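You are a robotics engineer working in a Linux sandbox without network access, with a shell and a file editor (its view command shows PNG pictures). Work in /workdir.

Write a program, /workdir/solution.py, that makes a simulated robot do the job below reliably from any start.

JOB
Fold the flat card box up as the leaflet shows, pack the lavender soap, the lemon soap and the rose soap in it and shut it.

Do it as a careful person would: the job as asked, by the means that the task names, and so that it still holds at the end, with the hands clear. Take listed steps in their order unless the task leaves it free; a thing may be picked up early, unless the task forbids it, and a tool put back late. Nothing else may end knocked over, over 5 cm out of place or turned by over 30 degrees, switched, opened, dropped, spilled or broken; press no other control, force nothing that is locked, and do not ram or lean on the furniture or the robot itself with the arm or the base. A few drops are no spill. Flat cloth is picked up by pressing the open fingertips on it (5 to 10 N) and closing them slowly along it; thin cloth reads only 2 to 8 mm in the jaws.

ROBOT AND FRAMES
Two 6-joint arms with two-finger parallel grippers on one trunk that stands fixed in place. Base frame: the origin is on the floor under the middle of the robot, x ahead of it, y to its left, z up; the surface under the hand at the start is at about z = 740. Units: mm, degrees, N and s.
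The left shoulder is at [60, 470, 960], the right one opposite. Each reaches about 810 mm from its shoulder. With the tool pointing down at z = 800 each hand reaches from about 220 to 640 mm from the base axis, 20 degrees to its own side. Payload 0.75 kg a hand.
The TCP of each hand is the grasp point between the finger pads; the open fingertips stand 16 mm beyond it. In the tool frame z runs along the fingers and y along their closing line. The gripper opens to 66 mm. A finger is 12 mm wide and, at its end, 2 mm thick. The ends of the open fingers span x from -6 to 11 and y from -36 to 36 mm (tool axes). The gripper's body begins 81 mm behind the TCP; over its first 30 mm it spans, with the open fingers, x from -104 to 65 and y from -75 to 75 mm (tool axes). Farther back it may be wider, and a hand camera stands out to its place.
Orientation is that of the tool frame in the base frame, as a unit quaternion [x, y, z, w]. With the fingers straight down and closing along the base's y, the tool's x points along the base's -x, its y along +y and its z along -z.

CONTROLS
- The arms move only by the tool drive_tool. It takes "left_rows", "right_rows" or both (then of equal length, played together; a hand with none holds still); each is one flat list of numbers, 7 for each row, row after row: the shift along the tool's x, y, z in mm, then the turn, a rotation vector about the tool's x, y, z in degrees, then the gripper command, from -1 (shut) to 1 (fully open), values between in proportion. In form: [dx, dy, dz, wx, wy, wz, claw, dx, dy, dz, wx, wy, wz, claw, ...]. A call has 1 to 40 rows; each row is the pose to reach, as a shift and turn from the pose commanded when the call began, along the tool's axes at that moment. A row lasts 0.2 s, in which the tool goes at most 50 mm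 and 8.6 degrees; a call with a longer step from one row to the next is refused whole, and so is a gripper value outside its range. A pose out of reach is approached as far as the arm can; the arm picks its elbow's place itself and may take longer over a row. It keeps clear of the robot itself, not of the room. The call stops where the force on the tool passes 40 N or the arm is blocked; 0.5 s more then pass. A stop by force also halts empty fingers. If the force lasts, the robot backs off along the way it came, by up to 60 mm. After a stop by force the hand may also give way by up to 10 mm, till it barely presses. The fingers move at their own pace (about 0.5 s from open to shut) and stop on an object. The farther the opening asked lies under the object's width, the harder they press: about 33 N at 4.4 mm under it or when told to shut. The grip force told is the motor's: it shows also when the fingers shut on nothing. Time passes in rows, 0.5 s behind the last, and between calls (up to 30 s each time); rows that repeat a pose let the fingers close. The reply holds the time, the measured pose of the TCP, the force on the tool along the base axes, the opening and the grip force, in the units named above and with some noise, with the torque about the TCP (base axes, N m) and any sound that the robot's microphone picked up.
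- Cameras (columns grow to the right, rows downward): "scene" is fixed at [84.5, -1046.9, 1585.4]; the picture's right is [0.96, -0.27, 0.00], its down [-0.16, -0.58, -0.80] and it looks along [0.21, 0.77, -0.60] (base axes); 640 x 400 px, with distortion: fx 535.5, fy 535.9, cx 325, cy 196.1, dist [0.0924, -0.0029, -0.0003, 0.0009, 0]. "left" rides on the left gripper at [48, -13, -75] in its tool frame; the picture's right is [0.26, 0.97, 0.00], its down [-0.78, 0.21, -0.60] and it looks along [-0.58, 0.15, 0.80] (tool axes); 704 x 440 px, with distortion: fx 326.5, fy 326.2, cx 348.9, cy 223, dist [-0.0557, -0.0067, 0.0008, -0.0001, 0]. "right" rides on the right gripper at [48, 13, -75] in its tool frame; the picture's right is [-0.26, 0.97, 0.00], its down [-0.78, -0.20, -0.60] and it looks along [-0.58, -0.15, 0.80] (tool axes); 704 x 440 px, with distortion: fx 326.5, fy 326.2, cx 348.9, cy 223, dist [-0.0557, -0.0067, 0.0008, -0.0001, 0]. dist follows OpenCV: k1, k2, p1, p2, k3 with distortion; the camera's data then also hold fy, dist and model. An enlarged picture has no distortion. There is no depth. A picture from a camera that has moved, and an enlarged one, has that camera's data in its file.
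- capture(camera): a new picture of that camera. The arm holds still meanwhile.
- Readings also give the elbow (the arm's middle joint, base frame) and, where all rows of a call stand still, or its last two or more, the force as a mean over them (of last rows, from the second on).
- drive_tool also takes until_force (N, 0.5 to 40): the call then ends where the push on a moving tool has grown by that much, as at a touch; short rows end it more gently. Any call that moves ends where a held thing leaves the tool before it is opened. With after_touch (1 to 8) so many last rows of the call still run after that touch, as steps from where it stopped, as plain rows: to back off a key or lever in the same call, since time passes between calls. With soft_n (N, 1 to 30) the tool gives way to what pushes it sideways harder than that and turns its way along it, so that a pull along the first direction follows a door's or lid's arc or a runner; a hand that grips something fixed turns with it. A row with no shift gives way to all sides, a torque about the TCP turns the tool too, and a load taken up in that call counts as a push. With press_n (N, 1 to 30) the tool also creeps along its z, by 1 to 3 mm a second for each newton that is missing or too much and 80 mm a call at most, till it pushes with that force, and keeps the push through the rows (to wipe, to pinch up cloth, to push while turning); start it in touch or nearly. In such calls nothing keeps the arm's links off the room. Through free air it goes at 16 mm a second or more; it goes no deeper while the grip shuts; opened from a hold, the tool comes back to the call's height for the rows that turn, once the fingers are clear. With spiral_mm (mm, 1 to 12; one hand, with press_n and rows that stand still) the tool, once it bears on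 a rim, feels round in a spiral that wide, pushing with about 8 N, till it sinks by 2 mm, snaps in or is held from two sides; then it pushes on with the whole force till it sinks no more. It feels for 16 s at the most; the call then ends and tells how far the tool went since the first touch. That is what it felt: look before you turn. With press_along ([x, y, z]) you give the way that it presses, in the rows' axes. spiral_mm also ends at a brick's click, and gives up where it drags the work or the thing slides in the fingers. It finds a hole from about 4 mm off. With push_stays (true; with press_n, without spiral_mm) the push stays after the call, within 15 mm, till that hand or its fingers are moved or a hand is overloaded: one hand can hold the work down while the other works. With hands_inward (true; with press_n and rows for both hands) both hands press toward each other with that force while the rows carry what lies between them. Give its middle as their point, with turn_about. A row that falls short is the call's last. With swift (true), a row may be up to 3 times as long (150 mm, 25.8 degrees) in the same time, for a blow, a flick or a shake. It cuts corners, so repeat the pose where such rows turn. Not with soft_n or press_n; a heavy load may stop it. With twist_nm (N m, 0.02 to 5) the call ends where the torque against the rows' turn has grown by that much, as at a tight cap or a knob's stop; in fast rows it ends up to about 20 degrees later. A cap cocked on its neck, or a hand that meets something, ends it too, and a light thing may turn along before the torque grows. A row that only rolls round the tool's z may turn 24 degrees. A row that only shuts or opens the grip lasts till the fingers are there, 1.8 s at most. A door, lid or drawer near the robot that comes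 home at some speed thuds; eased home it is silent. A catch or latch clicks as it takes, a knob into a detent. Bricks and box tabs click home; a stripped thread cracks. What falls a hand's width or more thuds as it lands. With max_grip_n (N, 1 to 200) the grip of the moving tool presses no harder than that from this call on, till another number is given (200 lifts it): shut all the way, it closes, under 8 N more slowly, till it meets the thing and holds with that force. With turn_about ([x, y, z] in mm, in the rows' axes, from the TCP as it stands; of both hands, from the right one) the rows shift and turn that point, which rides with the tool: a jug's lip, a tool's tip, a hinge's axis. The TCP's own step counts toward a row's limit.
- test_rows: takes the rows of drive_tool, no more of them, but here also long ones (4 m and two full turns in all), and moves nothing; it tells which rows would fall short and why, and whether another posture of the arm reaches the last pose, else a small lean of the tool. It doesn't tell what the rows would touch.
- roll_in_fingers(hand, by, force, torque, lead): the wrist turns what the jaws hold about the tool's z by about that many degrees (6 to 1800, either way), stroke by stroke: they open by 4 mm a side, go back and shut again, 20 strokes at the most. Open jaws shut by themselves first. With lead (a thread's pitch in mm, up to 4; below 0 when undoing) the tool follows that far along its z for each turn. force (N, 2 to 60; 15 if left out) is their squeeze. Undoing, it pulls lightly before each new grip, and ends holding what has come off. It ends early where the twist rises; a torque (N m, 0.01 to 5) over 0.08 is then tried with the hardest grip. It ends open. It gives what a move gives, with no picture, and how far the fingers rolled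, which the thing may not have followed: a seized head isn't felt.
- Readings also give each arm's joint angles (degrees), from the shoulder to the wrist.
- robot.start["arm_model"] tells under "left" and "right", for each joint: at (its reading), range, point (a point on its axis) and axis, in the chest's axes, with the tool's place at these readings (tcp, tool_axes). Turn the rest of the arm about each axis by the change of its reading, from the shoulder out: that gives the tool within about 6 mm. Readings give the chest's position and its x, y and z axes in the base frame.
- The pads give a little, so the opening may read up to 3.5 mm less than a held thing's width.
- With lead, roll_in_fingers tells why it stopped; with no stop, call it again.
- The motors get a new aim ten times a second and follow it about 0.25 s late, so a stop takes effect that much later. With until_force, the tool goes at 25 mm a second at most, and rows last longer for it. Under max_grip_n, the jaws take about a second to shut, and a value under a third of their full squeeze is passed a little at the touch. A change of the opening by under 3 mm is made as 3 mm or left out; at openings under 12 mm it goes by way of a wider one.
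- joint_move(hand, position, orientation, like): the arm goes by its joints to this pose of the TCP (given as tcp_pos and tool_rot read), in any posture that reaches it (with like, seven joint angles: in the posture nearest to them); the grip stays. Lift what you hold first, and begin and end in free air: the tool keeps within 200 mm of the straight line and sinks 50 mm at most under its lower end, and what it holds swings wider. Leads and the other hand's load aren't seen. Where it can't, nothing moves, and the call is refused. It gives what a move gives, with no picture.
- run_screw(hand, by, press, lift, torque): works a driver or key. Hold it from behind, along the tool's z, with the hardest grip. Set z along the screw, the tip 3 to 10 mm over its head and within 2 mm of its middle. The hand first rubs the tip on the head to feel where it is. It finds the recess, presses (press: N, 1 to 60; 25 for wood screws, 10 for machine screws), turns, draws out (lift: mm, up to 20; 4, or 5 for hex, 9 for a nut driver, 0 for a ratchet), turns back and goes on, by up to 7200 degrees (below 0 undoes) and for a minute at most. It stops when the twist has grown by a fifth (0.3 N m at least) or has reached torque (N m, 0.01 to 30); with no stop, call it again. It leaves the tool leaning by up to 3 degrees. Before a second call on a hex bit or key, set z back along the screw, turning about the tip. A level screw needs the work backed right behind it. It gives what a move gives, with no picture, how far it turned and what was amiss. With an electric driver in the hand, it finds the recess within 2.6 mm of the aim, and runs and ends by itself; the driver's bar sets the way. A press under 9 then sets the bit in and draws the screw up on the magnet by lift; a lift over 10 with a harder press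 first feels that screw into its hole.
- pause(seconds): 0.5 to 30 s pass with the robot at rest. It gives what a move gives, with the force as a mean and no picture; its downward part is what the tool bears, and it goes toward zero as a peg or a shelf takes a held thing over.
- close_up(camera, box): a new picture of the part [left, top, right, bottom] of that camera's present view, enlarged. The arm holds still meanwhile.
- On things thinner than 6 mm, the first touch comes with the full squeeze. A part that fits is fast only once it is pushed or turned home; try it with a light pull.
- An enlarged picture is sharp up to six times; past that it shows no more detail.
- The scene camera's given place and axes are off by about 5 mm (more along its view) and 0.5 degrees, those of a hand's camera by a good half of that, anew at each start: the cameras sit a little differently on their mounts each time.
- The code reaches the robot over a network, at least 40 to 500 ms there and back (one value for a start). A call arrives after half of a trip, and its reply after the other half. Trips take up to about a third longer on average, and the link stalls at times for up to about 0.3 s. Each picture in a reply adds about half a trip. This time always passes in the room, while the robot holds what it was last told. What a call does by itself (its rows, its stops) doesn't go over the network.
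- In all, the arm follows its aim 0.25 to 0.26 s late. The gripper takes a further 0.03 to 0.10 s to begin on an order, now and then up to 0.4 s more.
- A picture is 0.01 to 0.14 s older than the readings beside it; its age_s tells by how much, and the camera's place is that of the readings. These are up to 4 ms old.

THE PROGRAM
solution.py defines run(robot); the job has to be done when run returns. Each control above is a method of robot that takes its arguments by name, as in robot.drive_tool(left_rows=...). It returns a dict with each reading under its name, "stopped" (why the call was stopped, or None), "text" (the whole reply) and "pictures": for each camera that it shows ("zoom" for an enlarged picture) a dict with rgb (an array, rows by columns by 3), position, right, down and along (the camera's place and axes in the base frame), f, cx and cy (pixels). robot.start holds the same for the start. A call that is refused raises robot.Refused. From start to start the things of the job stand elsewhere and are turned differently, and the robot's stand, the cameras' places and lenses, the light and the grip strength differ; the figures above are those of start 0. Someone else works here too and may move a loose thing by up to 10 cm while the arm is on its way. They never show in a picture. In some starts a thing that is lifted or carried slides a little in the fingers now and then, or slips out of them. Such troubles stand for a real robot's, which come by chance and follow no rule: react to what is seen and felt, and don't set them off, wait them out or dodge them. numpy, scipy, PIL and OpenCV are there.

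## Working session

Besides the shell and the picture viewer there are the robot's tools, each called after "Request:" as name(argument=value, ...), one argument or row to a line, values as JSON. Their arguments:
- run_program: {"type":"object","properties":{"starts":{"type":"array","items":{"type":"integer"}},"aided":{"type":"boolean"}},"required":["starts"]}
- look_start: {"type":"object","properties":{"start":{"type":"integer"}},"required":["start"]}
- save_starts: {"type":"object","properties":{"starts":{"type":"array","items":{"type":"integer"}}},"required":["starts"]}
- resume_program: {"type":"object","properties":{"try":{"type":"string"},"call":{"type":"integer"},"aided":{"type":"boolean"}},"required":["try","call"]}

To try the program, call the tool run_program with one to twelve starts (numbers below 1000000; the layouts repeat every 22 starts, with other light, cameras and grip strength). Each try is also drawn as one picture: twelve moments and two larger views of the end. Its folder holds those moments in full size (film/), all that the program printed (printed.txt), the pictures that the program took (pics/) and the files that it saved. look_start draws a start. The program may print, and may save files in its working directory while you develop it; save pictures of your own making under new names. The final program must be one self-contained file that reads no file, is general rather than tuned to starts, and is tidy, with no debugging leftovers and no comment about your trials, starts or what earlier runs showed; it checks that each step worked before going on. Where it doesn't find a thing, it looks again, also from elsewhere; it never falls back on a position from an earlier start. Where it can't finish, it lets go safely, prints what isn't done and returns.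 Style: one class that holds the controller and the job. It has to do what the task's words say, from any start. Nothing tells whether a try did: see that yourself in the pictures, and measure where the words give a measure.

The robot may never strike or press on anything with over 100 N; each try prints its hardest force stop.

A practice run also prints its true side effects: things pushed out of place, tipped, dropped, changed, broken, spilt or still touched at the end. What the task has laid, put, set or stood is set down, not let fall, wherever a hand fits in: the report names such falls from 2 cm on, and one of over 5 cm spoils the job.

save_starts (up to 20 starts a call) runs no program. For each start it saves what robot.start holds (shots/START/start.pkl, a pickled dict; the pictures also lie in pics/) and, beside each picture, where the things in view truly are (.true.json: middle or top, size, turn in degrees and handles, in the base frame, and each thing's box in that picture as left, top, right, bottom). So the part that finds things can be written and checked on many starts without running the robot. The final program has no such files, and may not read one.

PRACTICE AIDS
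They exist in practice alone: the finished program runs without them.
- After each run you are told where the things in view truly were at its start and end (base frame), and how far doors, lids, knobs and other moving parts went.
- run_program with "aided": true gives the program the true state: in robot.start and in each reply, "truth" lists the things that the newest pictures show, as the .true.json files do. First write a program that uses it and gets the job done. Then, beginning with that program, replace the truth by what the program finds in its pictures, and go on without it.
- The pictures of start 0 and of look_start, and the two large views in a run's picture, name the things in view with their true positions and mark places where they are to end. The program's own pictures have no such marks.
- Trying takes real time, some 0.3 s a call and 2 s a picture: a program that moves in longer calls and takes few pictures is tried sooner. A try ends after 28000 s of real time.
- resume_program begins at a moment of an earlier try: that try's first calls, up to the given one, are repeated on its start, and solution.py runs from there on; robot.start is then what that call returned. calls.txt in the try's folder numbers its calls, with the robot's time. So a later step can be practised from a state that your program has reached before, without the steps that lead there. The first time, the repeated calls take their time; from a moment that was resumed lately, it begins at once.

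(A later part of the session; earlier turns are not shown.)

```bash
cd /workdir; cat src/7_pack.py src/8_shut.py src/9_job.py
```

```text
    # ------------------------------------------------------------------ the soaps

    def soap_scores(self, view, name, poses):
        """How well a view shows a soap whose top lies in these poses: by its outline and its ends' hue."""
        light = np.log(view.rgb + 4)

        def colours(points):
            pixels = np.round(self.project(view.lens, view.pose, apply(poses, points))).astype(int)
            return light[pixels[..., 1].clip(0, len(light) - 1), pixels[..., 0].clip(0, light.shape[1] - 1)]

        outline = np.array([(x, y, 0) for x in (-30, -15, 0, 15, 30) for y in (-23, 23)]
                           + [(x, y, 0) for x in (-37.5, 37.5) for y in (-15, 0, 15)])
        outward = np.trunc(outline / SOAP * 2)
        facing = apply(inv(poses), view.pose[:3, 3]) @ outward.T > abs(outline * outward).sum(1) + 15
        foot = outline - facing[..., None] * SOAP[2] * UP
        within = colours(foot + np.where(facing[..., None], 4 * UP - outward, -2.5 * outward))
        contrast = np.linalg.norm(within - colours(foot + 2.5 * outward), axis=-1)
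        band = colours([(x, y, 0) for x in (-14, 0, 14) for y in (-18, -10, 10, 18)])
        white = np.sort(band, 1)[:, 6:].mean(1)
        hue, tolerance, darkest = HUES[name]
        score = np.tanh(contrast / .35).mean(1) * np.clip(2.2 - 4 * (white - np.sort(band, 1)[:, 2]).max(1), 0, 1)
        for side in (-1, 1):
            ends = colours([(side * x, y, 0) for x in (24, 29, 34) for y in (-17, 0, 17)]) - white[:, None]
            tints = ends[..., ::2] - ends[..., 1:2]
            fitting = (np.clip((tolerance - abs((heading(tints) - hue + 180) % 360 - 180)) / 8, 0, 1)
                       * np.clip(np.linalg.norm(tints, axis=-1) / .03, 0, 1) * (ends[..., 1] > darkest))
            score *= np.minimum(fitting.mean(1) * 1.3, 1)
        return score

    def find_soaps(self, view, base=BOARD):
        """The poses of the tops of the soaps that a view shows, if they lie so high above the table."""
        red, green, blue = np.moveaxis(view.rgb / (np.median(view.rgb[view.table], 0) if view.table.any() else 128), -1, 0)
        pale = (green > .85) & (red > 1.02 * green) & (blue > 1.04 * green)
        points = MAP.reshape(-1, 3) * [1, 1, 0] + (self.box[2, 3] + base + SOAP[2]) * UP
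        points = points[(self.sample(pale, self.project(view.lens, view.pose, points)) > .5)
                        & (self.lookup(self.tall, points) > 0) & (self.lookup(self.top, points) > -30)]
        rough = np.tile(rz(np.arange(0, 180, 10)), (len(points), 1, 1))
        rough[:, :3, 3] = np.repeat(points, 18, 0)
        nudges = [np.array([shift(x, y, 0) @ rz(turn) for x, y, turn in product(np.arange(-2, 3) * step, repeat=3)])
                  for step in (1.6, .8, .4)]
        found, soaps = [], {}
        for name in HUES if len(points) else ():
            poses = rough
            for kept, nudge in zip((12, 3, 1), nudges):
                poses = poses[self.soap_scores(view, name, poses).argsort()[-kept:]]
                poses = (poses[:, None] @ nudge).reshape(-1, 4, 4)
            scores = self.soap_scores(view, name, poses)
            found.append((scores.max(), name, poses[scores.argmax()]))
        for score, name, pose in sorted(found, key=lambda soap: -soap[0]):
            if score > .55 and all(np.linalg.norm((pose - other)[:3, 3]) > 35 for other in soaps.values()):
                soaps[name] = pose
        return soaps

    def in_box(self, point):
        return (abs(apply(inv(self.box), point)[:2]) < 75).all()

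    def soaps_in(self, view):
        """The soaps that a view shows, each at the height that its place calls for: in the box, on the table or board."""
        high, low, soaps = self.find_soaps(view), self.find_soaps(view, CARD / 2), {}
        for name, top in {**low, **high}.items():
            ring = apply(top, [(x, y, -SOAP[2]) for x, y in product((-30, 0, 30), (-33, 33))])
            bare = self.sample(view.table, self.project(view.lens, view.pose, ring)).mean() > .6
            if name in (likely := low if bare or self.in_box(top[:3, 3]) else high):
                soaps[name] = likely[name]
        return soaps

    def see_soap(self, view, name):
        """Notes where a hand's view shows a soap, and the others that are still to pack; tells whether it does."""
        soaps = self.soaps_in(view)
        self.soaps.update({other: top for other, top in soaps.items()
                           if other == name or other not in self.packed and not self.in_box(top[:3, 3])})
        return name in soaps

    def seek_soap(self, name):
        """Looks for a soap where it was last seen, then where the scene camera shows it, then all round."""
        def places():
            if name in self.soaps:
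                yield self.soaps.pop(name)[:3, 3]
            self.park(*HANDS)
            if name in (soaps := self.soaps_in(self.capture('scene'))):
                yield soaps[name][:3, 3]
            yield from apply(self.box, [(x, y, 30) for y in (0, 200, 360) for x in (0, 170, -170)])

        for place in places():
            if place[0] < PLATE_FRONT:
                continue
            inside = self.in_box(place)
            hand = self.looker if inside else self.nearest_hand(place)
            self.park(OTHER[hand])
            square = place + np.array([(x, y, 0) for x, y in product(range(-80, 81, 40), repeat=2)])
            view = self.view_from(hand, np.vstack([square, self.outer_rim()[::3]]) if inside else square,
                                  lambda eyes: 2 * unit(eyes - place)[:, 2], near=190, far=290)
            if inside:
                self.locate(view)
            if self.see_soap(view, name):
                return
        raise Trouble(f'the {name} soap is not to be seen')

    @staticmethod
    def nearest_hand(point):
        return min(HANDS, key=lambda hand: np.linalg.norm(point - SHOULDER[hand]))

    def grip_margins(self, hand, poses, gap, box, name):
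        """The margins that poses at a soap leave, and those straight above them."""
        q, _, margin = self.postures(hand, np.array([poses, shift(0, 0, LIFT) @ poses]), gap, np.zeros(3),
                                     self.panel_frames(box), 10)
        centres, radii = self.spheres(hand, np.nan_to_num(q), gap)
        for other in self.other_soaps(box, name):
            margin = np.minimum(margin, (self.off_soap(other, centres) - radii).min(-1) + 2)
        return margin.min(0)

    def other_soaps(self, box, name):
        return [pose for other, pose in self.soaps.items() if other != name] + [box @ p for p in self.packed.values()]

    def soap_room(self, top, box, name):
        """How far a soap in this pose would keep from the others."""
        outline = apply(top, [(x, y, -10) for x, y in product(np.linspace(-37, 37, 7), (-23, 0, 23))])
        return min([self.off_soap(other, outline).min() for other in self.other_soaps(box, name)], default=99)

    def soap_plan(self, box, name):
        """The steepest grip with which a hand can take a soap to a free slot of the box; its keys are the two poses."""
        top, best = self.soaps[name], (-np.inf, Plan())
        slots = [slot for slot in box @ SLOTS if self.soap_room(slot, box, name) > 15][:max(2 - len(self.packed), 1)]
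        for hand in HANDS:
            taking = np.minimum(self.grip_margins(hand, top @ GRIPS, OPEN, box, name),
                                self.postures(hand, top @ GRIPS @ BACKED, OPEN, np.zeros(3), self.panel_frames(box))[2])
            for slot, turn in product(slots if taking.max() > 0 else (), (0, 180)):
                margin = np.minimum(taking, self.grip_margins(hand, slot @ rz(turn) @ GRIPS, SOAP[1] - 4, box, name))
                merit = np.where(margin > 0, 10 * np.minimum(margin, 6) - GRIP_EFFORTS, -np.inf)
                i = merit.argmax()
                if merit[i] > best[0]:
                    best = merit[i], Plan(margin[i], hand, (GRIPS[i], rz(turn) @ GRIPS[i]), inv(box) @ slot)
        return best[1]

    def draw_soap(self, name):
        """Draws a soap with a fingertip to where it can be gripped from above; tells whether there was such a way."""
        top = self.soaps[name]
        middle = top[:3, 3]
        for sense, far, hand in product((1, -1, 0), range(30, 260, 15), HANDS):
            outward = heading(middle - SHOULDER[hand])
            way = sense * top[:3, 1] if sense else -rz(outward)[:3, 0]
            steps = [shift(*way * far * t) for t in np.linspace(0, 1, 7)]
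            if (self.grip_margins(hand, steps[-1] @ top @ STEEP, OPEN, self.box, name).max() > 12
                    and np.linalg.norm((middle + way * far - SHOULDER[hand])[:2]) < 570
                    and min(self.soap_room(step @ top, self.box, name) for step in steps) > 8):
                poses = np.array([tip_at(middle, pointing(outward + sway, tilt, roll)) for tilt, sway, roll in
                                  product(range(0, 61, 6), (0, 20, -20, 40, -40, 120, -120), (90, -90))])
                margin = np.min([self.grip_margins(hand, step @ poses, 0, self.box, name) for step in steps], axis=0)
                if margin.max() > 3:
                    self.park(OTHER[hand])
                    moved = self.drag(hand, inv(self.box) @ poses[margin.clip(max=10).argmax()], way * far, 4.)
                    self.soaps[name] = shift(*moved) @ top
                    return True
        return False

    def set_down(self, hand, pose):
        """Carries the held soap to a pose, lowers it till it bears, and lets go of it."""
        gap, above = self.gap[hand], shift(0, 0, LIFT) @ pose
        self.travel(hand, Way(above, gap))
        if self.reply[hand + '_opening'] < SOAP[1] - 6:
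            self.load = None
            raise Trouble('the soap has slipped out')
        self.move({hand: [Way(shift(0, 0, 8) @ pose, gap)]})
        self.move({hand: [Way(pose, gap), Way(pose, gap, -4 * UP), Way(pose, gap)]}, speed=15)
        if self.tool(hand)[2, 3] > pose[2, 3] + 14:
            self.move({hand: [Way(above, gap)]})
            raise Trouble('something lies where the soap is to go')
        self.load = None
        self.move({hand: [Way(pose, SOAP[1] + 8)] * 2 + [Way(above, SOAP[1] + 8)]})

    def fetch_soap(self, name):
        """Takes a soap to a slot of the box, unless a last look shows that it has been moved."""
        plan, top, gap = self.arrange(self.soap_plan, name), self.soaps[name], SOAP[1] - 10
        hand = plan.hand
        self.park(OTHER[hand])
        if self.looker != hand:
            self.look(hand)
        self.travel(hand, Way(top @ plan.keys[0] @ BACKED, OPEN))
        if not self.see_soap(self.capture(hand), name):
            return
        seen = min((self.soaps[name] @ rz(turn) for turn in (0, 180)), key=lambda pose: abs(pose - top).sum())
        if np.linalg.norm(to_vector(inv(top) @ seen)) > 10:
            return
        take, put = seen @ plan.keys[0], self.box @ plan.hold @ plan.keys[1]
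        self.move({hand: [Way(take @ shift(0, 0, -30), OPEN), Way(take, OPEN)]})
        self.move({hand: [Way(take, gap)] * 4}, max_grip_n=200)
        if abs(self.reply[hand + '_opening'] - SOAP[1]) > 5:
            self.move({hand: [Way(take, OPEN), Way(shift(0, 0, LIFT) @ take, OPEN)]})
            raise Trouble(f'the {name} soap is not between the fingers')
        del self.soaps[name]
        self.load = hand, take
        self.move({hand: [Way(shift(0, 0, LIFT) @ take, gap)]})
        self.set_down(hand, put)
        self.soaps[name] = self.box @ plan.hold

    def pack(self, name):
        """Works a soap toward the box till it is seen lying in it."""
        self.let_go()
        for _ in range(6):
            self.seek_soap(name)
            top = self.soaps[name]
            corners = apply(inv(self.box) @ top, [(x, y, 0) for x, y in product(*zip(-SOAP[:2] / 2, SOAP[:2] / 2))])
            if (abs(corners[:, :2]) < 102).all():
                self.packed[name] = inv(self.box) @ self.soaps.pop(name)
                return
            steep = max(self.grip_margins(hand, top @ STEEP, OPEN, self.box, name).max() for hand in HANDS)
            if steep >= 8 or self.soap_plan(self.box, name).margin > 3 or not self.draw_soap(name):
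                self.fetch_soap(name)
        raise Trouble(f'the {name} soap does not get into the box')

    # ------------------------------------------------------------------ shutting the lid

    def tuck_path(self, hand, box):
        """The best path, with its margin, on which a fingertip pushes the hanging flap in behind the front wall."""
        paths = np.array([[tip_at([along, y, z], HINGE['front wall'] @ rx(sway) @ pointing(180, lean, flip))
                           for y, z in ((135, 105), (104, 80), (77, 77), (80, 59), (112, 68), (135, 105))]
                          for lean, sway, along, flip in product((45, 52, 36), (0, 20, -20, 35, -35), (0, 30, -30), (90, -90))])
        panels = self.panel_frames(box, **{'back wall': 90, 'lid': 77, 'flap': 108})
        margins = self.postures(hand, box @ paths, 0, np.zeros(3), panels, 10)[2].min(1).clip(max=6)
        return margins.max(), paths[margins.argmax()]

    def lid_plan(self, box, step):
        plan = self.best_plan(box, step)
        return plan._replace(margin=min(plan.margin, 2 * self.tuck_path(OTHER[plan.hand], box)[0])) if plan.hand else plan

    def swing_lid(self):
        """Swings the lid over with one hand, tucks the flap in with the other, and presses the lid home."""
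        plan = self.arrange(self.lid_plan, Step(self.lid_options(), LID, LID[:2]))
        hand, other, lowering = plan.hand, OTHER[plan.hand], plan.keys[-7]
        self.perform(plan._replace(keys=plan.keys[:-7]))
        path, forward = self.box @ self.tuck_path(other, self.box)[1], self.box[:3, 1]
        self.travel(other, Way(path[0], 0))
        self.move({other: [Way(path[1], 0)]})
        self.move({other: [Way(path[2], 0, -2 * forward)]}, speed=20)
        self.move({other: [Way(path[3], 0, -2 * forward)],
                   hand: [Way(self.box @ lowering.pose, 0, self.box[:3, :3] @ lowering.force + forward)]}, speed=15)
        self.move({other: [Way(pose, 0) for pose in path[4:]]})
        self.follow(hand, plan.keys[-6:])
        self.park(other)
        return hand

    # ------------------------------------------------------------------ the job

    def fold(self, *steps):
        """Makes one of these folds, whichever suits the box's place; returns the hand that made it."""
        plan = self.arrange(self.any_plan, steps)
        self.perform(plan)
        return plan.hand

    def expect(self, least, *hinges):
        slope = sum(self.angles[name] for name in hinges)
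        if slope < least:
            raise Trouble(f'the {hinges[-1]} has come to only {slope:.0f} degrees')

    def raise_side(self, name):
        """Bends a side far over, so that it springs back to upright; the floor turns its ears outward."""
        ears = [ear for ear in EARS if PANELS[ear].parent == name]
        if self.angles[name] < 86:
            push = 14 + 2 * min(self.again, 2)
            hand = self.fold(Step(self.wall_options(name, 156, 90, push, 5.5), [name, *ears], [name]))
            self.angles.update(dict.fromkeys(ears, -36.))
            self.look(hand, name)
        self.angles.update(dict.fromkeys(ears, -36. * (self.angles[name] > 75)))
        self.expect(84, name)

    def turn_in_ear(self):
        self.fold(*(Step(self.twist_options(name, {name: 153}, {name: 90}, (33, 7.3), (90, 78, 102), FLAT_SPOTS),
                         [name, PANELS[name].parent], [name]) for name in EARS if name not in self.folded))
        self.folded.add(self.doubtful[-1])

    def raise_front(self):
        hand = self.fold(Step(self.wall_options('front wall', 112, 57, 10 + 1.5 * min(self.again, 2), 3.5), FRONT, FRONT[:1]))
        self.angles.update({'front wall': 42., 'wall top': 2., 'inner wall': 0.})
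        self.look(hand, 'front wall')
        self.expect(34, 'front wall')
        self.clicks = 0

    def roll_front(self):
        if self.angles['inner wall'] < 80:
            self.fold(Step(self.roll_options(), FRONT + EARS[:2], FRONT))

    def seat_tabs(self):
        for along in (0, 45, -45):
            self.fold(Step(self.seat_options(along), FRONT + EARS[:2], ()))
            if self.clicks >= 2:
                return
        raise Trouble('the tabs of the inner wall have not clicked home')

    def raise_back(self):
        hand = self.fold(Step(self.wall_options('back wall', 103, 52, 8, 1.3, 8), LID, LID[:1]))
        self.angles.update({'back wall': 36., 'lid': 5., 'flap': 1.})
        self.look(hand, 'back wall')
        self.expect(24, 'back wall')

    def fold_wing(self):
        hand = self.fold(*(Step(self.twist_options(name, {name: 160}, {name: 90}, (27, 58), (48, 55, 62)),
                                [name, 'flap', 'lid'], ['back wall', name]) for name in WINGS if name not in self.folded))
        self.look(hand, 'back wall')
        self.folded.add(self.doubtful[-1])

    def fold_flap(self):
        """Folds the flap only so far that it stays springy: its friction is what keeps the lid shut."""
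        wall = self.angles['back wall']
        options = self.twist_options('flap', {'flap': 134, 'back wall': wall - 12, 'lid': 0},
                                     {'flap': 76, 'back wall': wall - 6, 'lid': 4}, (22, 0), (0, 20, -20, 35, -35))
        self.look(self.fold(Step(options, LID, ['back wall', 'flap'])), 'back wall')

    def pack_soaps(self):
        """Packs the soaps in their order; one that gives trouble waits till the others are out of its way."""
        for name in [name for name in self.order if name not in self.packed]:
            self.order.append(self.order.pop(self.order.index(name)))
            self.pack(name)

    def shut(self):
        self.look(self.swing_lid(), 'lid')
        self.expect(175, 'back wall', 'lid')

    def back_off(self, hand):
        """Takes a free hand that is close to something a little way back or up, whichever the arm can do."""
        pose, gap = self.tool(hand), max(self.gap[hand], 30)
        here = self.ik(hand, pose)
        if min(self.clearance(hand, here, gap, self.panel_frames()), self.apart(hand, here, gap)) < 20:
            ways = np.array([pose @ shift(0, 0, -45), shift(0, 0, 45) @ pose,
                             shift(*45 * unit(unit(SHOULDER[hand] - pose[:3, 3]) + UP)) @ pose])
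            q, _, margin = self.postures(hand, ways, gap, np.zeros(3), tips=0)
            margin = np.fmin(margin, self.apart(hand, q, gap)).clip(max=5)
            self.move({hand: [Way(pose, gap), Way(ways[margin.argmax()], gap)]})

    def withdraw(self):
        """Takes the hands off the work, the one that holds the card last, puts a held soap back, and parks them."""
        waiting = sorted(HANDS, key=lambda hand: hand in self.holding)
        for hand in 2 * waiting:
            with suppress(Trouble):
                if hand in waiting:
                    (self.let_go if hand in self.holding else self.back_off)(hand)
                    waiting.remove(hand)
        if self.load:
            self.set_down(*self.load)
        self.park(*HANDS)

    def attempt(self, step, tries=6):
        """Does a step, and after trouble begins it anew from a fresh look; tells whether it worked."""
        self.doubtful = ()
        for self.again in range(tries):
            try:
                if self.again:
                    self.withdraw()
                if self.again and self.room is not None:
                    crease = self.crease(self.doubtful[-1]) if self.doubtful else np.eye(4)
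                    self.look(self.nearest_hand((self.box @ crease)[:3, 3]), *self.doubtful)
                step()
                return True
            except (Trouble, self.robot.Refused) as trouble:
                print(f'Trouble: {trouble}')
        return False

    def steps(self):
        return [('find the blank', self.get_bearings),
                *(('raise a side', partial(self.raise_side, name)) for name in SIDES),
                *[('turn in an ear', self.turn_in_ear)] * len(EARS),
                ('raise the front wall', self.raise_front),
                ('roll the inner wall over', self.roll_front),
                ('click its tabs home', self.seat_tabs),
                ('raise the back wall', self.raise_back),
                *[('fold a wing of the lid', self.fold_wing)] * len(WINGS),
                ('fold the flap', self.fold_flap),
                ('pack the soaps', self.pack_soaps),
                ('shut the lid', self.shut)]

    def do_job(self):
        steps = self.steps()
        while steps and self.attempt(steps[0][1]):
            steps.pop(0)
        with suppress(Trouble, self.robot.Refused):
            self.withdraw()
        print('Not done: ' + '; '.join(step[0] for step in steps) if steps else 'The box is folded, packed and shut.')


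def run(robot):
    BoxPacker(robot).do_job()
```

```bash
cd /workdir; cat src/1_geo.py src/2_ctl.py
```

```text
"""Folds a flat card box as its leaflet shows, packs three soaps in it and shuts it.

Poses are 4 x 4 matrices in mm, angles are in degrees. The box's own frame lies under the middle
of its floor, with y toward the front wall and z up.
"""
import heapq
import re
from collections import namedtuple
from contextlib import suppress
from functools import partial
from itertools import product

import cv2
import numpy as np
from scipy.ndimage import distance_transform_edt, map_coordinates
from scipy.optimize import least_squares
from scipy.spatial.transform import Rotation


def rotation(axis, degrees):
    c, s = np.cos(np.radians(degrees)), np.sin(np.radians(degrees))
    i, j = (axis + 1) % 3, (axis + 2) % 3
    m = np.zeros(np.shape(degrees) + (4, 4))
    m[..., 3, 3] = m[..., axis, axis] = 1
    m[..., i, i] = m[..., j, j] = c
    m[..., j, i], m[..., i, j] = s, -s
    return m


def rx(degrees):
    return rotation(0, degrees)


def ry(degrees):
    return rotation(1, degrees)


def rz(degrees):
    return rotation(2, degrees)


def shift(x, y, z):
    m = np.eye(4)
    m[:3, 3] = x, y, z
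    return m


inv = np.linalg.inv


def apply(pose, points):
    return np.asarray(points, float) @ np.swapaxes(pose[..., :3, :3], -1, -2) + (
        pose[..., None, :3, 3] if np.ndim(points) > 1 else pose[..., :3, 3])


def unit(v):
    return v / (np.linalg.norm(v, axis=-1, keepdims=True) + 1e-9)


def to_vector(pose):
    """A pose as shift and rotation vector."""
    return np.r_[pose[:3, 3], Rotation.from_matrix(pose[:3, :3]).as_rotvec(degrees=True)]


def to_pose(vector):
    pose = shift(*vector[:3])
    pose[:3, :3] = cv2.Rodrigues(np.radians(vector[3:6]))[0]
    return pose


def blend(a, b, t):
    return a @ to_pose(t * to_vector(inv(a) @ b))


def heading(v):
    return np.degrees(np.arctan2(v[..., 1], v[..., 0]))


def pointing(azimuth, tilt, roll):
    """The tool's orientation when it points down, tilted toward an azimuth."""
    return rz(azimuth) @ ry(180 - tilt) @ rz(roll)


def distance_map(blocked):
    """Each square's distance from the blocked ones, below zero among them."""
    return (distance_transform_edt(~blocked) - distance_transform_edt(blocked)) * CELL


def solid(blocked):
    """The blocked squares without specks and slivers."""
    return blocked & (distance_map(distance_map(blocked) < -17) < 25)


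# The arms.
HANDS = ('left', 'right')
OTHER = {'left': 'right', 'right': 'left'}
SIGN = {'left': -1, 'right': 1}
SHOULDER = {'left': np.array([60, 470, 960.]), 'right': np.array([60, -470, 960.])}
UPPER_ARM, FOREARM, WRIST = (59.55, 0, 300), 300, 199.7
JOINT_MIN = np.array([-175, -104, 2, -175, -105, -175.])
JOINT_MAX = np.array([175, 70, 178, 175, 126, 175.])
JOINT_FRICTION = np.array([.23, .75, .55, .2, .2, .4])      # degrees by which a joint trails
JOINT_STIFFNESS = np.array([1.33, 4.3, 3.7, 1.05, 1.25, .5])  # N m per degree
PLATE_FRONT, PLATE_BOTTOM, PLATE_TOP = 171, 773, 833        # the plate that carries the arms
TIP = np.array([2.5, 0, 16.])                               # between the fingertips, tool frame
OPEN = 66.

# Spheres (x, y, z, radius) that fill a finger and the rest of a hand, in the tool frame.
FINGER = np.array([(2.5, 1.5, 12, 4), (-.5, 3.5, 5, 4.5), (5.5, 3.5, 5, 4.5), (-3, 6, -5, 6), (7, 6, -5, 6),
                   (-6, 9, -16, 8), (9, 9, -16, 8), (-10, 12, -28, 10), (12, 12, -28, 10),
                   (-14, 15, -42, 12), (15, 15, -42, 12), (-17, 16, -58, 13), (17, 16, -58, 13)])
PALM = np.array([(x, y, -90, 18) for x in (-7, 7) for y in (-61, -37, -12, 12, 37, 61)]
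                + [(55, -13, -86, 18), (55, 13, -86, 18), (32, 0, -103, 22), (-92, 0, -118, 35),
                   (-52, 0, -122, 24), (-4, -14, -115, 33), (-4, 14, -115, 33)])
CUFF = np.array([(0, 0, z, 38) for z in (-152, -180, -205)])
FINGERS = np.stack([FINGER, FINGER * [1, -1, 1, 1]], 1).reshape(-1, 4)
SLEEVE = np.array([(0, 0, z, 36) for z in range(0, FOREARM, 45)])      # in the forearm's frame
ARM = np.array([(0, 0, 190, 42), (0, 0, 245, 42), (0, 0, 300, 42)])     # in the upper arm's frame
RADII = np.vstack([FINGERS, PALM, CUFF, SLEEVE, ARM])[:, 3]

# The table, and a map of it in small squares.
TABLE, TALLEST, CELL = 740., 280., 5.
MAP = np.stack(np.meshgrid(np.arange(-100, 900, CELL), np.arange(-800, 800, CELL), TABLE, indexing='ij'), -1)[:, :, 0]

# The card: each panel with its parent, its hinge's middle, the heading from the hinge to the
# panel's far edge, and its outline, all as they lie in the flat blank.
CARD = 3.
Panel = namedtuple('Panel', 'parent hinge heading outline')


def both_halves(half):
    return half + [(-x, y) for x, y in reversed(half)]


def mirrored_pair(name, parent, hinge, head, outline):
    return {name + end: Panel(parent and parent.replace('*', end), (s * hinge[0], hinge[1]),
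                              90 + s * (head - 90), [(s * x, y) for x, y in outline[::s]])
            for end, s in (('+', 1), ('-', -1))}


PANELS = {
    'floor': Panel(None, (0, 0), 0, both_halves([(91.5, -96.5), (91.5, 96.5)])),
    **mirrored_pair('side', 'floor', (91.5, 0), 0, [(91.5, -93), (139.2, -93), (139.2, 93), (91.5, 93)]),
    **mirrored_pair('front ear', 'side*', (115, 93), 90,
                    [(94.3, 93), (137.3, 93), (137.3, 133.3), (127.2, 153.2), (94.3, 153.2)]),
    **mirrored_pair('back ear', 'side*', (115, -93.5), -90,
                    [(94.3, -148), (127.3, -148), (137.3, -128), (137.3, -93), (94.3, -93)]),
    'front wall': Panel('floor', (0, 96.5), 90, both_halves([(92.5, 96.5), (92.5, 144.5)])),
    'wall top': Panel('front wall', (0, 144.5), 90, both_halves([(88.7, 144.5), (88.5, 151.5)])),
    'inner wall': Panel('wall top', (0, 151.5), 90, both_halves([
        (88.4, 151.5), (85.9, 197.3), (67.7, 197.3), (66, 200.3), (34, 200.3), (32.3, 197.3)])),
    'back wall': Panel('floor', (0, -96.5), -90, both_halves([(91.3, -145), (91.3, -96.5)])),
    'lid': Panel('back wall', (0, -145), -90, both_halves([(87.5, -327), (87.5, -145)])),
    **mirrored_pair('wing', 'lid', (87.3, -240), 0,
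                    [(87.5, -319.8), (126.7, -304.8), (126.7, -194.5), (121.8, -184), (116.1, -174),
                     (110, -165), (103, -157.2), (95, -151.9), (87.5, -150.3)]),
    'flap': Panel('lid', (0, -327), -90, both_halves([(70.3, -366.6), (81.5, -327)])),
}
NAMES = list(PANELS)
# A hinge's frame has x toward the panel's far edge and y along the crease.
HINGE = {n: shift(*p.hinge, CARD / 2) @ rz(p.heading) for n, p in PANELS.items()}
LOCAL = {n: apply(inv(HINGE[n]), [(x, y, CARD / 2) for x, y in p.outline]) for n, p in PANELS.items()}
LENGTH = {n: LOCAL[n][:, 0].max() for n in NAMES}
EXTENT = np.array([[LOCAL[n].min(0), LOCAL[n].max(0)] for n in NAMES])
LINK = {n: inv(HINGE[p.parent]) @ HINGE[n] for n, p in PANELS.items() if p.parent}
# Panels that hang on one another, and how much each crease bends while the first stays below ELASTIC degrees.
CHAINS = {'front wall': {'front wall': 1, 'wall top': .9, 'inner wall': .85},
          'back wall': {'back wall': 1, 'lid': .85, 'flap': .2}}
SIDES, WINGS, FRONT = ['side+', 'side-'], ['wing+', 'wing-'], list(CHAINS['front wall'])
EARS = ['front ear+', 'front ear-', 'back ear+', 'back ear-']
LID = ['back wall', 'lid', *WINGS, 'flap']
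ELASTIC = 12.
INNER_EDGE = 45.8       # the inner wall's length beside its tabs
SINGLE, DOUBLE = (1, 6), (6.5, 12.5)    # the jaws' opening on one panel and on the rolled front wall
FLOOR_SPOTS = list(product(range(-60, 61, 30), repeat=2))
FLAT_SPOTS = FLOOR_SPOTS + list(product(range(-60, 61, 30), (-120, 120, 165)))


def rim_samples():
    """Points along the panels' edges: panel number, point, direction along the edge and out of it."""
    found = []
    for number, name in enumerate(NAMES):
        for a, b in zip(LOCAL[name], np.roll(LOCAL[name], -1, 0)):
            along = unit(b - a)
            found += [(number, a + along * t, along, np.cross(along, [0, 0, 1]))
                      for t in np.arange(2.5, np.linalg.norm(b - a) - 2, 4)]
    return [np.array(column) for column in zip(*found)]


RIM_PANEL, RIM_POINT, RIM_ALONG, RIM_OUT = rim_samples()

# The soaps: their size, the board's thickness, their places in the box, and the colour of their ends
# against their white band: the hue, as a heading in the plane of red over green and blue over green,
# how far it may be off, and how much darker (as a logarithm) the ends may be.
SOAP, BOARD, LIFT = np.array([75, 46, 22.]), 10., 65.
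SLOTS = [shift(x, y, CARD + SOAP[2]) @ rz(turn) for x, y, turn in (
    (35, -39, 90), (-35, -39, 90), (0, 40, 0), (-35, 36, 90), (35, 36, 90), (0, 36, 90), (0, -39, 90), (0, -42, 0))]
HUES = {'lavender': (58, 28, -.85), 'lemon': (-87, 19, -.5), 'rose': (8, 34, -.55)}

# A picture without distortion, its camera, and its pixels sorted by colour.
View = namedtuple('View', 'rgb lens pose warmth table card')
# A waypoint: the tool's pose, the opening, and the force that the fingertips are to exert.
Way = namedtuple('Way', 'pose gap force', defaults=[(0., 0., 0.)])
# A waypoint in the box's frame, with its speed (none: a rest), the hinges' angles there, the
# direction in which a lag is to be made up by more force, the limit of the jaws' squeeze, the angle
# by which the other hand tips the box forward meanwhile, whether that hand still holds the box, and
# the range in which the jaws' opening has to lie.
Key = namedtuple('Key', 'pose gap force speed angles track squeeze tip held grip',
                 defaults=[(0., 0., 0.), 60., {}, None, 200., 0., True, None])
# A step: its optional lists of keys, each with the spots to hold the floor at (none: the box is held
# by a wall), the panels that move, and the hinges whose angles are in doubt if it fails.
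Step = namedtuple('Step', 'options moving hinges')
# One way of doing a step: the working hand and its keys, and how the other hand holds the card.
Plan = namedtuple('Plan', 'margin hand keys hold pinch hinges', defaults=[0., None, None, None, False, ()])
UP = np.array([0, 0, 1.])


def tip_at(point, orientation, gap=0., finger=0):
    """The tool's pose that puts one fingertip (+1 or -1), or the spot between them, at a point."""
    pose = orientation.copy()
    pose[..., :3, 3] = point - orientation[..., :3, :3] @ (TIP + [0, finger * gap / 2, 0])
    return pose


# Ways to grip a soap, tilted along it and leaning across it, and how awkward each is.
GRIPS, GRIP_EFFORTS = map(np.array, zip(*[
    (rz(end) @ tip_at([0, 0, 6.5 + abs(lean) / 4 - SOAP[2]], rx(lean) @ pointing(0, tilt, flip)), tilt + 3 * abs(lean))
    for tilt, lean, end, flip in product((0, 14, 25, 34), (0, 7, -7, 13, -13), (0, 180), (0, 180))]))
STEEP, BACKED = GRIPS[GRIP_EFFORTS == 0], shift(0, 0, -65)


class Trouble(Exception):
    """A step could not be made as planned."""


class NoPath(Trouble):
    """A hand cannot get to where it is wanted."""


class BoxPacker:
    """The controller of the two arms and the job."""

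    def __init__(self, robot):
        self.robot = robot
        self.joints = {}                                    # as read
        self.clicks = 0                                     # heard so far
        self.read(robot.start)
        self.offset = {h: np.zeros(6) for h in HANDS}       # true joint angles less those read
        self.mount0 = {h: inv(self.fk(h, self.joints[h])) @ self.camera_pose(robot.start['pictures'][h])
                       for h in HANDS}
        self.mount = dict(self.mount0)
        self.squint = np.eye(4)                             # how the scene camera is turned from its given axes
        self.optics = {h: (self.lens(robot.start['pictures'][h]), robot.start['pictures'][h]['rgb'].shape[1::-1])
                       for h in HANDS}
        self.aim = dict(self.joints)                        # where the joints are wanted
        self.commanded = {h: self.fk(h, self.joints[h]) for h in HANDS}
        self.unsure = set()                                 # hands whose commanded pose a stop has changed
        self.slip = {h: np.zeros(6) for h in HANDS}         # which way each joint moved last
        self.gap = {h: OPEN for h in HANDS}
        self.force = {h: np.zeros(3) for h in HANDS}
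        self.holding = {}                                   # the poses in which hands hold the card
        self.pinching = dict.fromkeys(HANDS, False)         # whether they do so by a wall
        self.box = shift(0, 0, TABLE)
        self.angles = dict.fromkeys(NAMES, 0.)
        self.watched = False                                # whether it was seen since it was last free or worked on
        self.looker = 'left'                                # the hand that saw it last
        self.folded = set()                                 # the ears and wings that are done
        self.doubtful = ()                                  # the hinges that are being worked on
        self.top = self.room = self.tall = None             # maps of the distance from the table's edge and things on it
        self.lean = np.zeros(3)                             # how far the leaflet recedes for each mm of height
        self.soaps = {}                                     # the poses of their tops, as last seen
        self.packed = {}                                    # the same in the box's frame, once they lie in it
        self.load = None                                    # the hand that holds a soap, and where it took it
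        self.order = list(HUES)
        self.again = 0                                      # how often the present step has failed
        self.random = np.random.default_rng(0)

    # ------------------------------------------------------------------ kinematics

    @staticmethod
    def links(hand, q):
        """The frames of the six joints and of the tool."""
        s = SIGN[hand]
        frames = [shift(*SHOULDER[hand]) @ rz(s * q[..., 0])]
        for step in (ry(q[..., 1]), shift(*UPPER_ARM) @ ry(q[..., 2]), shift(0, 0, FOREARM) @ rz(s * q[..., 3]),
                     ry(q[..., 4]), rz(s * q[..., 5]), shift(0, 0, WRIST)):
            frames.append(frames[-1] @ step)
        return frames

    def fk(self, hand, q):
        return self.links(hand, q)[-1]

    @staticmethod
    def ik(hand, pose):
        """Joint angles with the elbow up and the wrist bent down; NaN where out of reach."""
        s, upper = SIGN[hand], np.linalg.norm(UPPER_ARM)
        wrist = pose[..., :3, 3] - pose[..., :3, 2] * WRIST - SHOULDER[hand]
        cos = ((wrist ** 2).sum(-1) - upper ** 2 - FOREARM ** 2) / (2 * upper * FOREARM)
        bend = np.arccos(np.where(abs(cos) <= 1, cos, np.nan))
        crank = np.arctan2(UPPER_ARM[0], UPPER_ARM[2])
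        q2 = np.degrees(np.arctan2(np.hypot(wrist[..., 0], wrist[..., 1]), wrist[..., 2]) - crank
                        - np.arctan2(FOREARM * np.sin(bend), upper + FOREARM * np.cos(bend)))
        q3 = np.degrees(bend + crank)
        w = ry(-q2 - q3) @ rz(-heading(wrist)) @ pose
        return np.stack([s * heading(wrist), q2, q3, s * heading(w[..., :2, 2]),
                         np.degrees(np.arccos(np.clip(w[..., 2, 2], -1, 1))),
                         s * heading(w[..., 2, :2] * [-1, 1])], -1)

    def yielding(self, hand, q, force):
        """How far the soft joints give under a force that the fingertips exert."""
        frames, s = self.links(hand, q), SIGN[hand]
        axes = np.stack([k * f[..., :3, i] for f, i, k in zip(frames, (2, 1, 1, 2, 1, 2), (s, 1, 1, s, 1, s))], -2)
        arms = apply(frames[-1], TIP)[..., None, :] - np.stack([f[..., :3, 3] for f in frames[:6]], -2)
        return (np.cross(axes, arms) * np.asarray(force)[..., None, :]).sum(-1) / 1000 / JOINT_STIFFNESS

    @staticmethod
    def sag(q):
        return np.array([0, -.43 - np.sin(np.radians(q[1] + 11.2)), -.55, 0, 0, 0])

    def tool(self, hand):
        """Where the tool truly is."""
        return self.fk(hand, self.joints[hand] + self.offset[hand])

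    def wanted(self, hand):
        return self.aim[hand] + self.offset[hand]

    # ------------------------------------------------------------------ driving the arms

    def read(self, reply):
        self.reply = reply
        self.clicks += reply.get('heard', '').count('click')
        for hand in HANDS:
            coarse = np.delete(np.array(reply[hand + '_joint angles'], float), 2)
            pose = shift(*reply[hand + '_tcp_pos'])
            pose[:3, :3] = Rotation.from_quat(reply[hand + '_tool_rot']).as_matrix()
            fine = self.ik(hand, pose)
            self.joints[hand] = fine if abs(fine - coarse).max() < 1 else coarse

    def settle(self, hand, q):
        """Commands true joint angles outright, so that the commanded pose is known again."""
        q = q - self.offset[hand]
        pose = self.fk(hand, q + self.sag(q))
        self.read(self.robot.joint_move(hand=hand, position=list(pose[:3, 3]), like=list(np.insert(q, 2, 0)),
                                        orientation=list(Rotation.from_matrix(pose[:3, :3]).as_quat())))
        self.commanded[hand], self.aim[hand], self.force[hand] = pose, q, np.zeros(3)
        self.slip[hand] = np.clip((q - self.joints[hand]) / JOINT_FRICTION, -1, 1)
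        self.unsure.discard(hand)

    def move(self, paths, speed=60., turn=30., **options):
        """Moves each hand in straight lines through its waypoints, all hands in step."""
        now = {h: Way(self.fk(h, self.wanted(h)), self.gap[h], self.force[h]) for h in paths}
        rows = []
        for k in range(max(map(len, paths.values()))):
            goal = {h: path[min(k, len(path) - 1)] for h, path in paths.items()}
            steps = 1
            for h in paths:
                d = to_vector(inv(now[h].pose) @ goal[h].pose)
                steps = max(steps, 5 * np.linalg.norm(d[:3]) / speed, 5 * np.linalg.norm(d[3:]) / turn,
                            abs(goal[h].gap - now[h].gap) / 20,
                            np.linalg.norm(np.subtract(goal[h].force, now[h].force)) / 2.5)
            for t in np.linspace(0, 1, int(np.ceil(steps - .01)) + 1)[1:]:
                rows.append({h: (self.ik(h, blend(now[h].pose, goal[h].pose, t)),
                                 now[h].gap + t * (goal[h].gap - now[h].gap),
                                 now[h].force + t * np.subtract(goal[h].force, now[h].force)) for h in paths})
            now = goal
        self.play(rows, **options)

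    def play(self, rows, **options):
        """Drives through rows of (true joint angles, opening, force), making up for sag, friction and give."""
        hands = list(rows[0])
        if not all(((q > JOINT_MIN) & (q < JOINT_MAX)).all() for row in rows for q, _, _ in row.values()):
            raise Trouble('a move is out of reach')
        goals = []
        for row in rows:
            goals.append({})
            for h, (true, self.gap[h], self.force[h]) in row.items():
                q = true - self.offset[h]
                self.slip[h] = np.clip(self.slip[h] + (q - self.aim[h]) / .08, -1, 1)
                self.aim[h] = q
                goals[-1][h] = self.fk(h, q + self.sag(q) + JOINT_FRICTION * self.slip[h]
                                       + self.yielding(h, true, self.force[h])), self.gap[h]
        while goals:
            goals = self.drive(goals, options)

    def drive(self, goals, options):
        """Sends as many rows of (commanded pose, opening) as one call takes, and returns the others."""
        hands, last, rows = list(goals[0]), self.commanded, []
        for goal in goals:
            d = np.array([to_vector(inv(last[h]) @ goal[h][0]) for h in hands])
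            parts = int(max(np.linalg.norm(d[:, :3], axis=1).max() / 48, np.linalg.norm(d[:, 3:], axis=1).max() / 8.3))
            rows += [{h: (blend(last[h], goal[h][0], t), goal[h][1]) for h in hands}
                     for t in np.linspace(0, 1, parts + 2)[1:]]
            last = {h: goal[h][0] for h in hands}
        flat = {h + '_rows': [round(float(v), 4) for row in rows[:40] for v in
                              (*to_vector(inv(self.commanded[h]) @ row[h][0]), np.clip(2 * row[h][1] / OPEN - 1, -1, 1))]
                for h in hands}
        self.read(self.robot.drive_tool(**flat, **options))
        why = self.reply['stopped'] or next((v for k, v in self.reply.items() if 'out of reach' in k), None)
        if not why:
            self.commanded.update({h: rows[:40][-1][h][0] for h in hands})
            return rows[40:]
        self.commanded.update({h: self.fk(h, self.joints[h] + .7 * self.sag(self.joints[h])) for h in hands})
        self.unsure.update(hands)
        if slipped := re.search(r'row (\d+).*left the tool', why):
            return rows[int(slipped[1]):] or rows[-1:]
        for h in hands:
            self.aim[h], self.force[h] = self.joints[h], np.zeros(3)
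        raise Trouble(why)

    # ------------------------------------------------------------------ keeping clear

    def panel_frames(self, box=None, **angles):
        """Each panel's frame: its hinge's frame, turned with the panel."""
        angles = {**self.angles, **angles}
        frames = {'floor': (self.box if box is None else box) @ HINGE['floor']}
        for name in NAMES[1:]:
            frames[name] = frames[PANELS[name].parent] @ LINK[name] @ ry(-angles[name])
        return frames

    def spheres(self, hand, q, gap):
        """Centres and radii of spheres that fill an arm: fingers, palm, then the links."""
        frames = self.links(hand, q)
        own = np.vstack([FINGERS, PALM, CUFF])
        spread = np.zeros((len(own), 3))
        spread[:len(FINGERS), 1] = np.sign(FINGERS[:, 1]) / 2
        centres = apply(frames[-1], own[:, :3] + spread * np.asarray(gap)[..., None, None])
        return np.concatenate([centres, apply(frames[2], SLEEVE[:, :3]), apply(frames[1], ARM[:, :3])], -2), RADII

    def off_robot(self, hand, q):
        """How far an arm keeps from the robot's plate and its own shoulder, truly and as the robot reckons."""
        centres, radii = self.spheres(hand, np.array([q, q - self.offset[hand]]), OPEN)
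        ahead = centres[..., 0] - PLATE_FRONT
        above = np.maximum(centres[..., 2] - PLATE_TOP, PLATE_BOTTOM - centres[..., 2])
        plate = np.hypot(np.maximum(ahead, 0), np.maximum(above, 0)) + np.minimum(np.maximum(ahead, above), 0)
        plate[1] -= 4
        shoulder = np.linalg.norm(centres - np.clip(centres, SHOULDER[hand] - 130 * UP, SHOULDER[hand]), axis=-1) - 90
        return (np.minimum(plate, shoulder) - radii).min((0, -1))

    def clearance(self, hand, q, gap, panels=None, tips=0):
        """How far an arm keeps from the robot, the table, things on it and the given panels.

        So many spheres at the fingers' ends may touch the table and the panels."""
        centres, radii = self.spheres(hand, q, gap)
        height = centres[..., 2] - self.box[2, 3]
        room = np.max([self.lookup(self.tall, centres), self.lookup(self.tall, centres - height[..., None] * self.lean),
                       height - TALLEST], axis=0)
        room[..., tips:] = np.minimum(room, height)[..., tips:]
        for pose in self.soaps.values():
            room[..., tips:] = np.minimum(room, self.off_soap(pose, centres))[..., tips:]
        for name, frame in (panels or {}).items():
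            local, (low, high) = apply(inv(frame), centres[..., tips:, :]), EXTENT[NAMES.index(name)]
            room[..., tips:] = np.minimum(room[..., tips:], np.linalg.norm(
                local - np.clip(local, low, high), axis=-1) - CARD / 2)
        return np.minimum((room - radii).min(-1), self.off_robot(hand, q))

    @staticmethod
    def off_soap(top, points):
        return np.linalg.norm(np.maximum(abs(apply(inv(top), points) + SOAP[2] / 2 * UP) - SOAP / 2, 0), axis=-1)

    @staticmethod
    def between(a, b, links_only=False):
        """The room between the spheres of two arms."""
        a, b = a.astype(np.float32), b.astype(np.float32)
        square = (a ** 2).sum(-1)[..., None] + (b ** 2).sum(-1)[..., None, :] - 2 * a @ np.swapaxes(b, -1, -2)
        room = np.sqrt(np.maximum(square, 0)) - (RADII + RADII[:, None]).astype(np.float32)
        if links_only:
            room[..., :len(FINGERS) + len(PALM), :len(FINGERS) + len(PALM)] = np.inf
        return room.min((-1, -2))

    def apart(self, hand, q, gap):
        """How far an arm keeps from the other one, truly and as the robot reckons."""
        other = OTHER[hand]
        true = self.between(self.spheres(hand, q, gap)[0], self.spheres(other, self.wanted(other), self.gap[other])[0])
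        reckoned = self.between(self.spheres(hand, q - self.offset[hand], OPEN)[0],
                                self.spheres(other, self.ik(other, self.commanded[other]), OPEN)[0], links_only=True)
        return np.fmin(true, reckoned + 6)

    @staticmethod
    def ease(q):
        """How far joint angles keep from their limits and from awkward postures, scaled to compare with mm."""
        low, high = np.array([-120, -90, 26, -140, 14, -172]), np.array([120, 68, 172, 140, 122, 172])
        return np.nan_to_num((np.minimum(q - low, high - q) * [2, 4, 1.5, 1, 1.2, 2]).min(-1), nan=-99)

    def travel(self, hand, way):
        """Takes a free hand to a waypoint by a path in joint space that touches nothing."""
        if hand in self.unsure:
            with suppress(self.robot.Refused):
                self.settle(hand, self.wanted(hand))
        panels, start, goal = self.panel_frames(), self.wanted(hand), self.ik(hand, way.pose)

        def room(q, gap):
            return np.minimum(self.clearance(hand, q, gap, panels), self.apart(hand, q, gap))

        if self.gap[hand] != way.gap and room(start, way.gap) < min(12, room(start, self.gap[hand]) - 1):
            gap = self.gap[hand]
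        else:
            gap = way.gap
        ends = room(np.array([start, goal]), gap) - 3
        nodes = [start, goal, self.ik(hand, self.park_pose(hand))]
        for q, rise in product((start, goal), (50, 110, 200)):
            nodes.append(self.ik(hand, shift(0, 0, rise) @ self.fk(hand, q)))
        nodes = np.array(nodes)
        nodes = np.vstack([nodes, nodes[self.random.integers(len(nodes), size=120)]
                           + self.random.normal(size=(120, 6)) * [15, 15, 15, 15, 15, 50]])
        usable = (self.ease(nodes) > 0) & (room(nodes, gap) > 20)
        usable[:2] = True
        nodes = nodes[usable]

        def free(a, b):
            q = np.linspace(nodes[a], nodes[b], int(abs(nodes[a] - nodes[b]).max() / 2) + 3)
            middles = self.fk(hand, q)[:, :3, 3]
            needed = np.min([end + np.linalg.norm(middles - self.fk(hand, nodes[i])[:3, 3], axis=1) / 8
                             for i, end in enumerate(ends)], axis=0)
            return (room(q, gap) > np.minimum(needed, 20)).all()

        def length(a, b):
            return np.linalg.norm((nodes[a] - nodes[b]) * [2, 2, 1.5, 1, 1, 1]) + 10

        queue, seen = [(0., 0., [0])], set()
        while queue:
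            _, cost, path = heapq.heappop(queue)
            if path[-1] in seen or len(path) > 1 and not free(*path[-2:]):
                continue
            if path[-1] == 1:
                break
            seen.add(path[-1])
            for n in set(range(len(nodes))) - seen:
                more = cost + length(path[-1], n)
                heapq.heappush(queue, (more + length(n, 1), more, path + [n]))
        else:
            raise NoPath(f'the {hand} hand finds no free path')
        rows = []
        for a, b in zip(nodes[path], nodes[path[1:]]):
            poses = self.fk(hand, np.linspace(a, b, 11))
            d = np.array([to_vector(step) for step in inv(poses[:-1]) @ poses[1:]])
            steps = max(np.linalg.norm(d[:, :3], axis=1).max() / 4.2, np.linalg.norm(d[:, 3:], axis=1).max() / .75)
            rows += [*np.linspace(a, b, int(steps) + 2)[1:], b]
        self.play([{hand: (q, gap, np.zeros(3))} for q in rows] + [{hand: (goal, way.gap, np.zeros(3))}])

    @staticmethod
    def park_pose(hand):
        return shift(340, -440 * SIGN[hand], 1060) @ pointing(10 * SIGN[hand], 0, 0)

    def park(self, *hands):
        """Takes hands out of the way, the higher one first; a free hand that bars the path goes too."""
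        def leave(hand):
            if abs(self.wanted(hand) - self.ik(hand, self.park_pose(hand))).max() > 1:
                self.travel(hand, Way(self.park_pose(hand), self.gap[hand]))

        for hand in sorted(hands, key=lambda hand: -self.tool(hand)[2, 3]):
            try:
                leave(hand)
            except NoPath:
                if OTHER[hand] in self.holding:
                    raise
                leave(OTHER[hand])
                leave(hand)

    @staticmethod
    def lookup(grid, points):
        """A map's values under points."""
        index = np.moveaxis(np.nan_to_num(points[..., :2] - MAP[0, 0, :2]), -1, 0) / CELL
        return map_coordinates(grid, index, order=1, mode='nearest')
```

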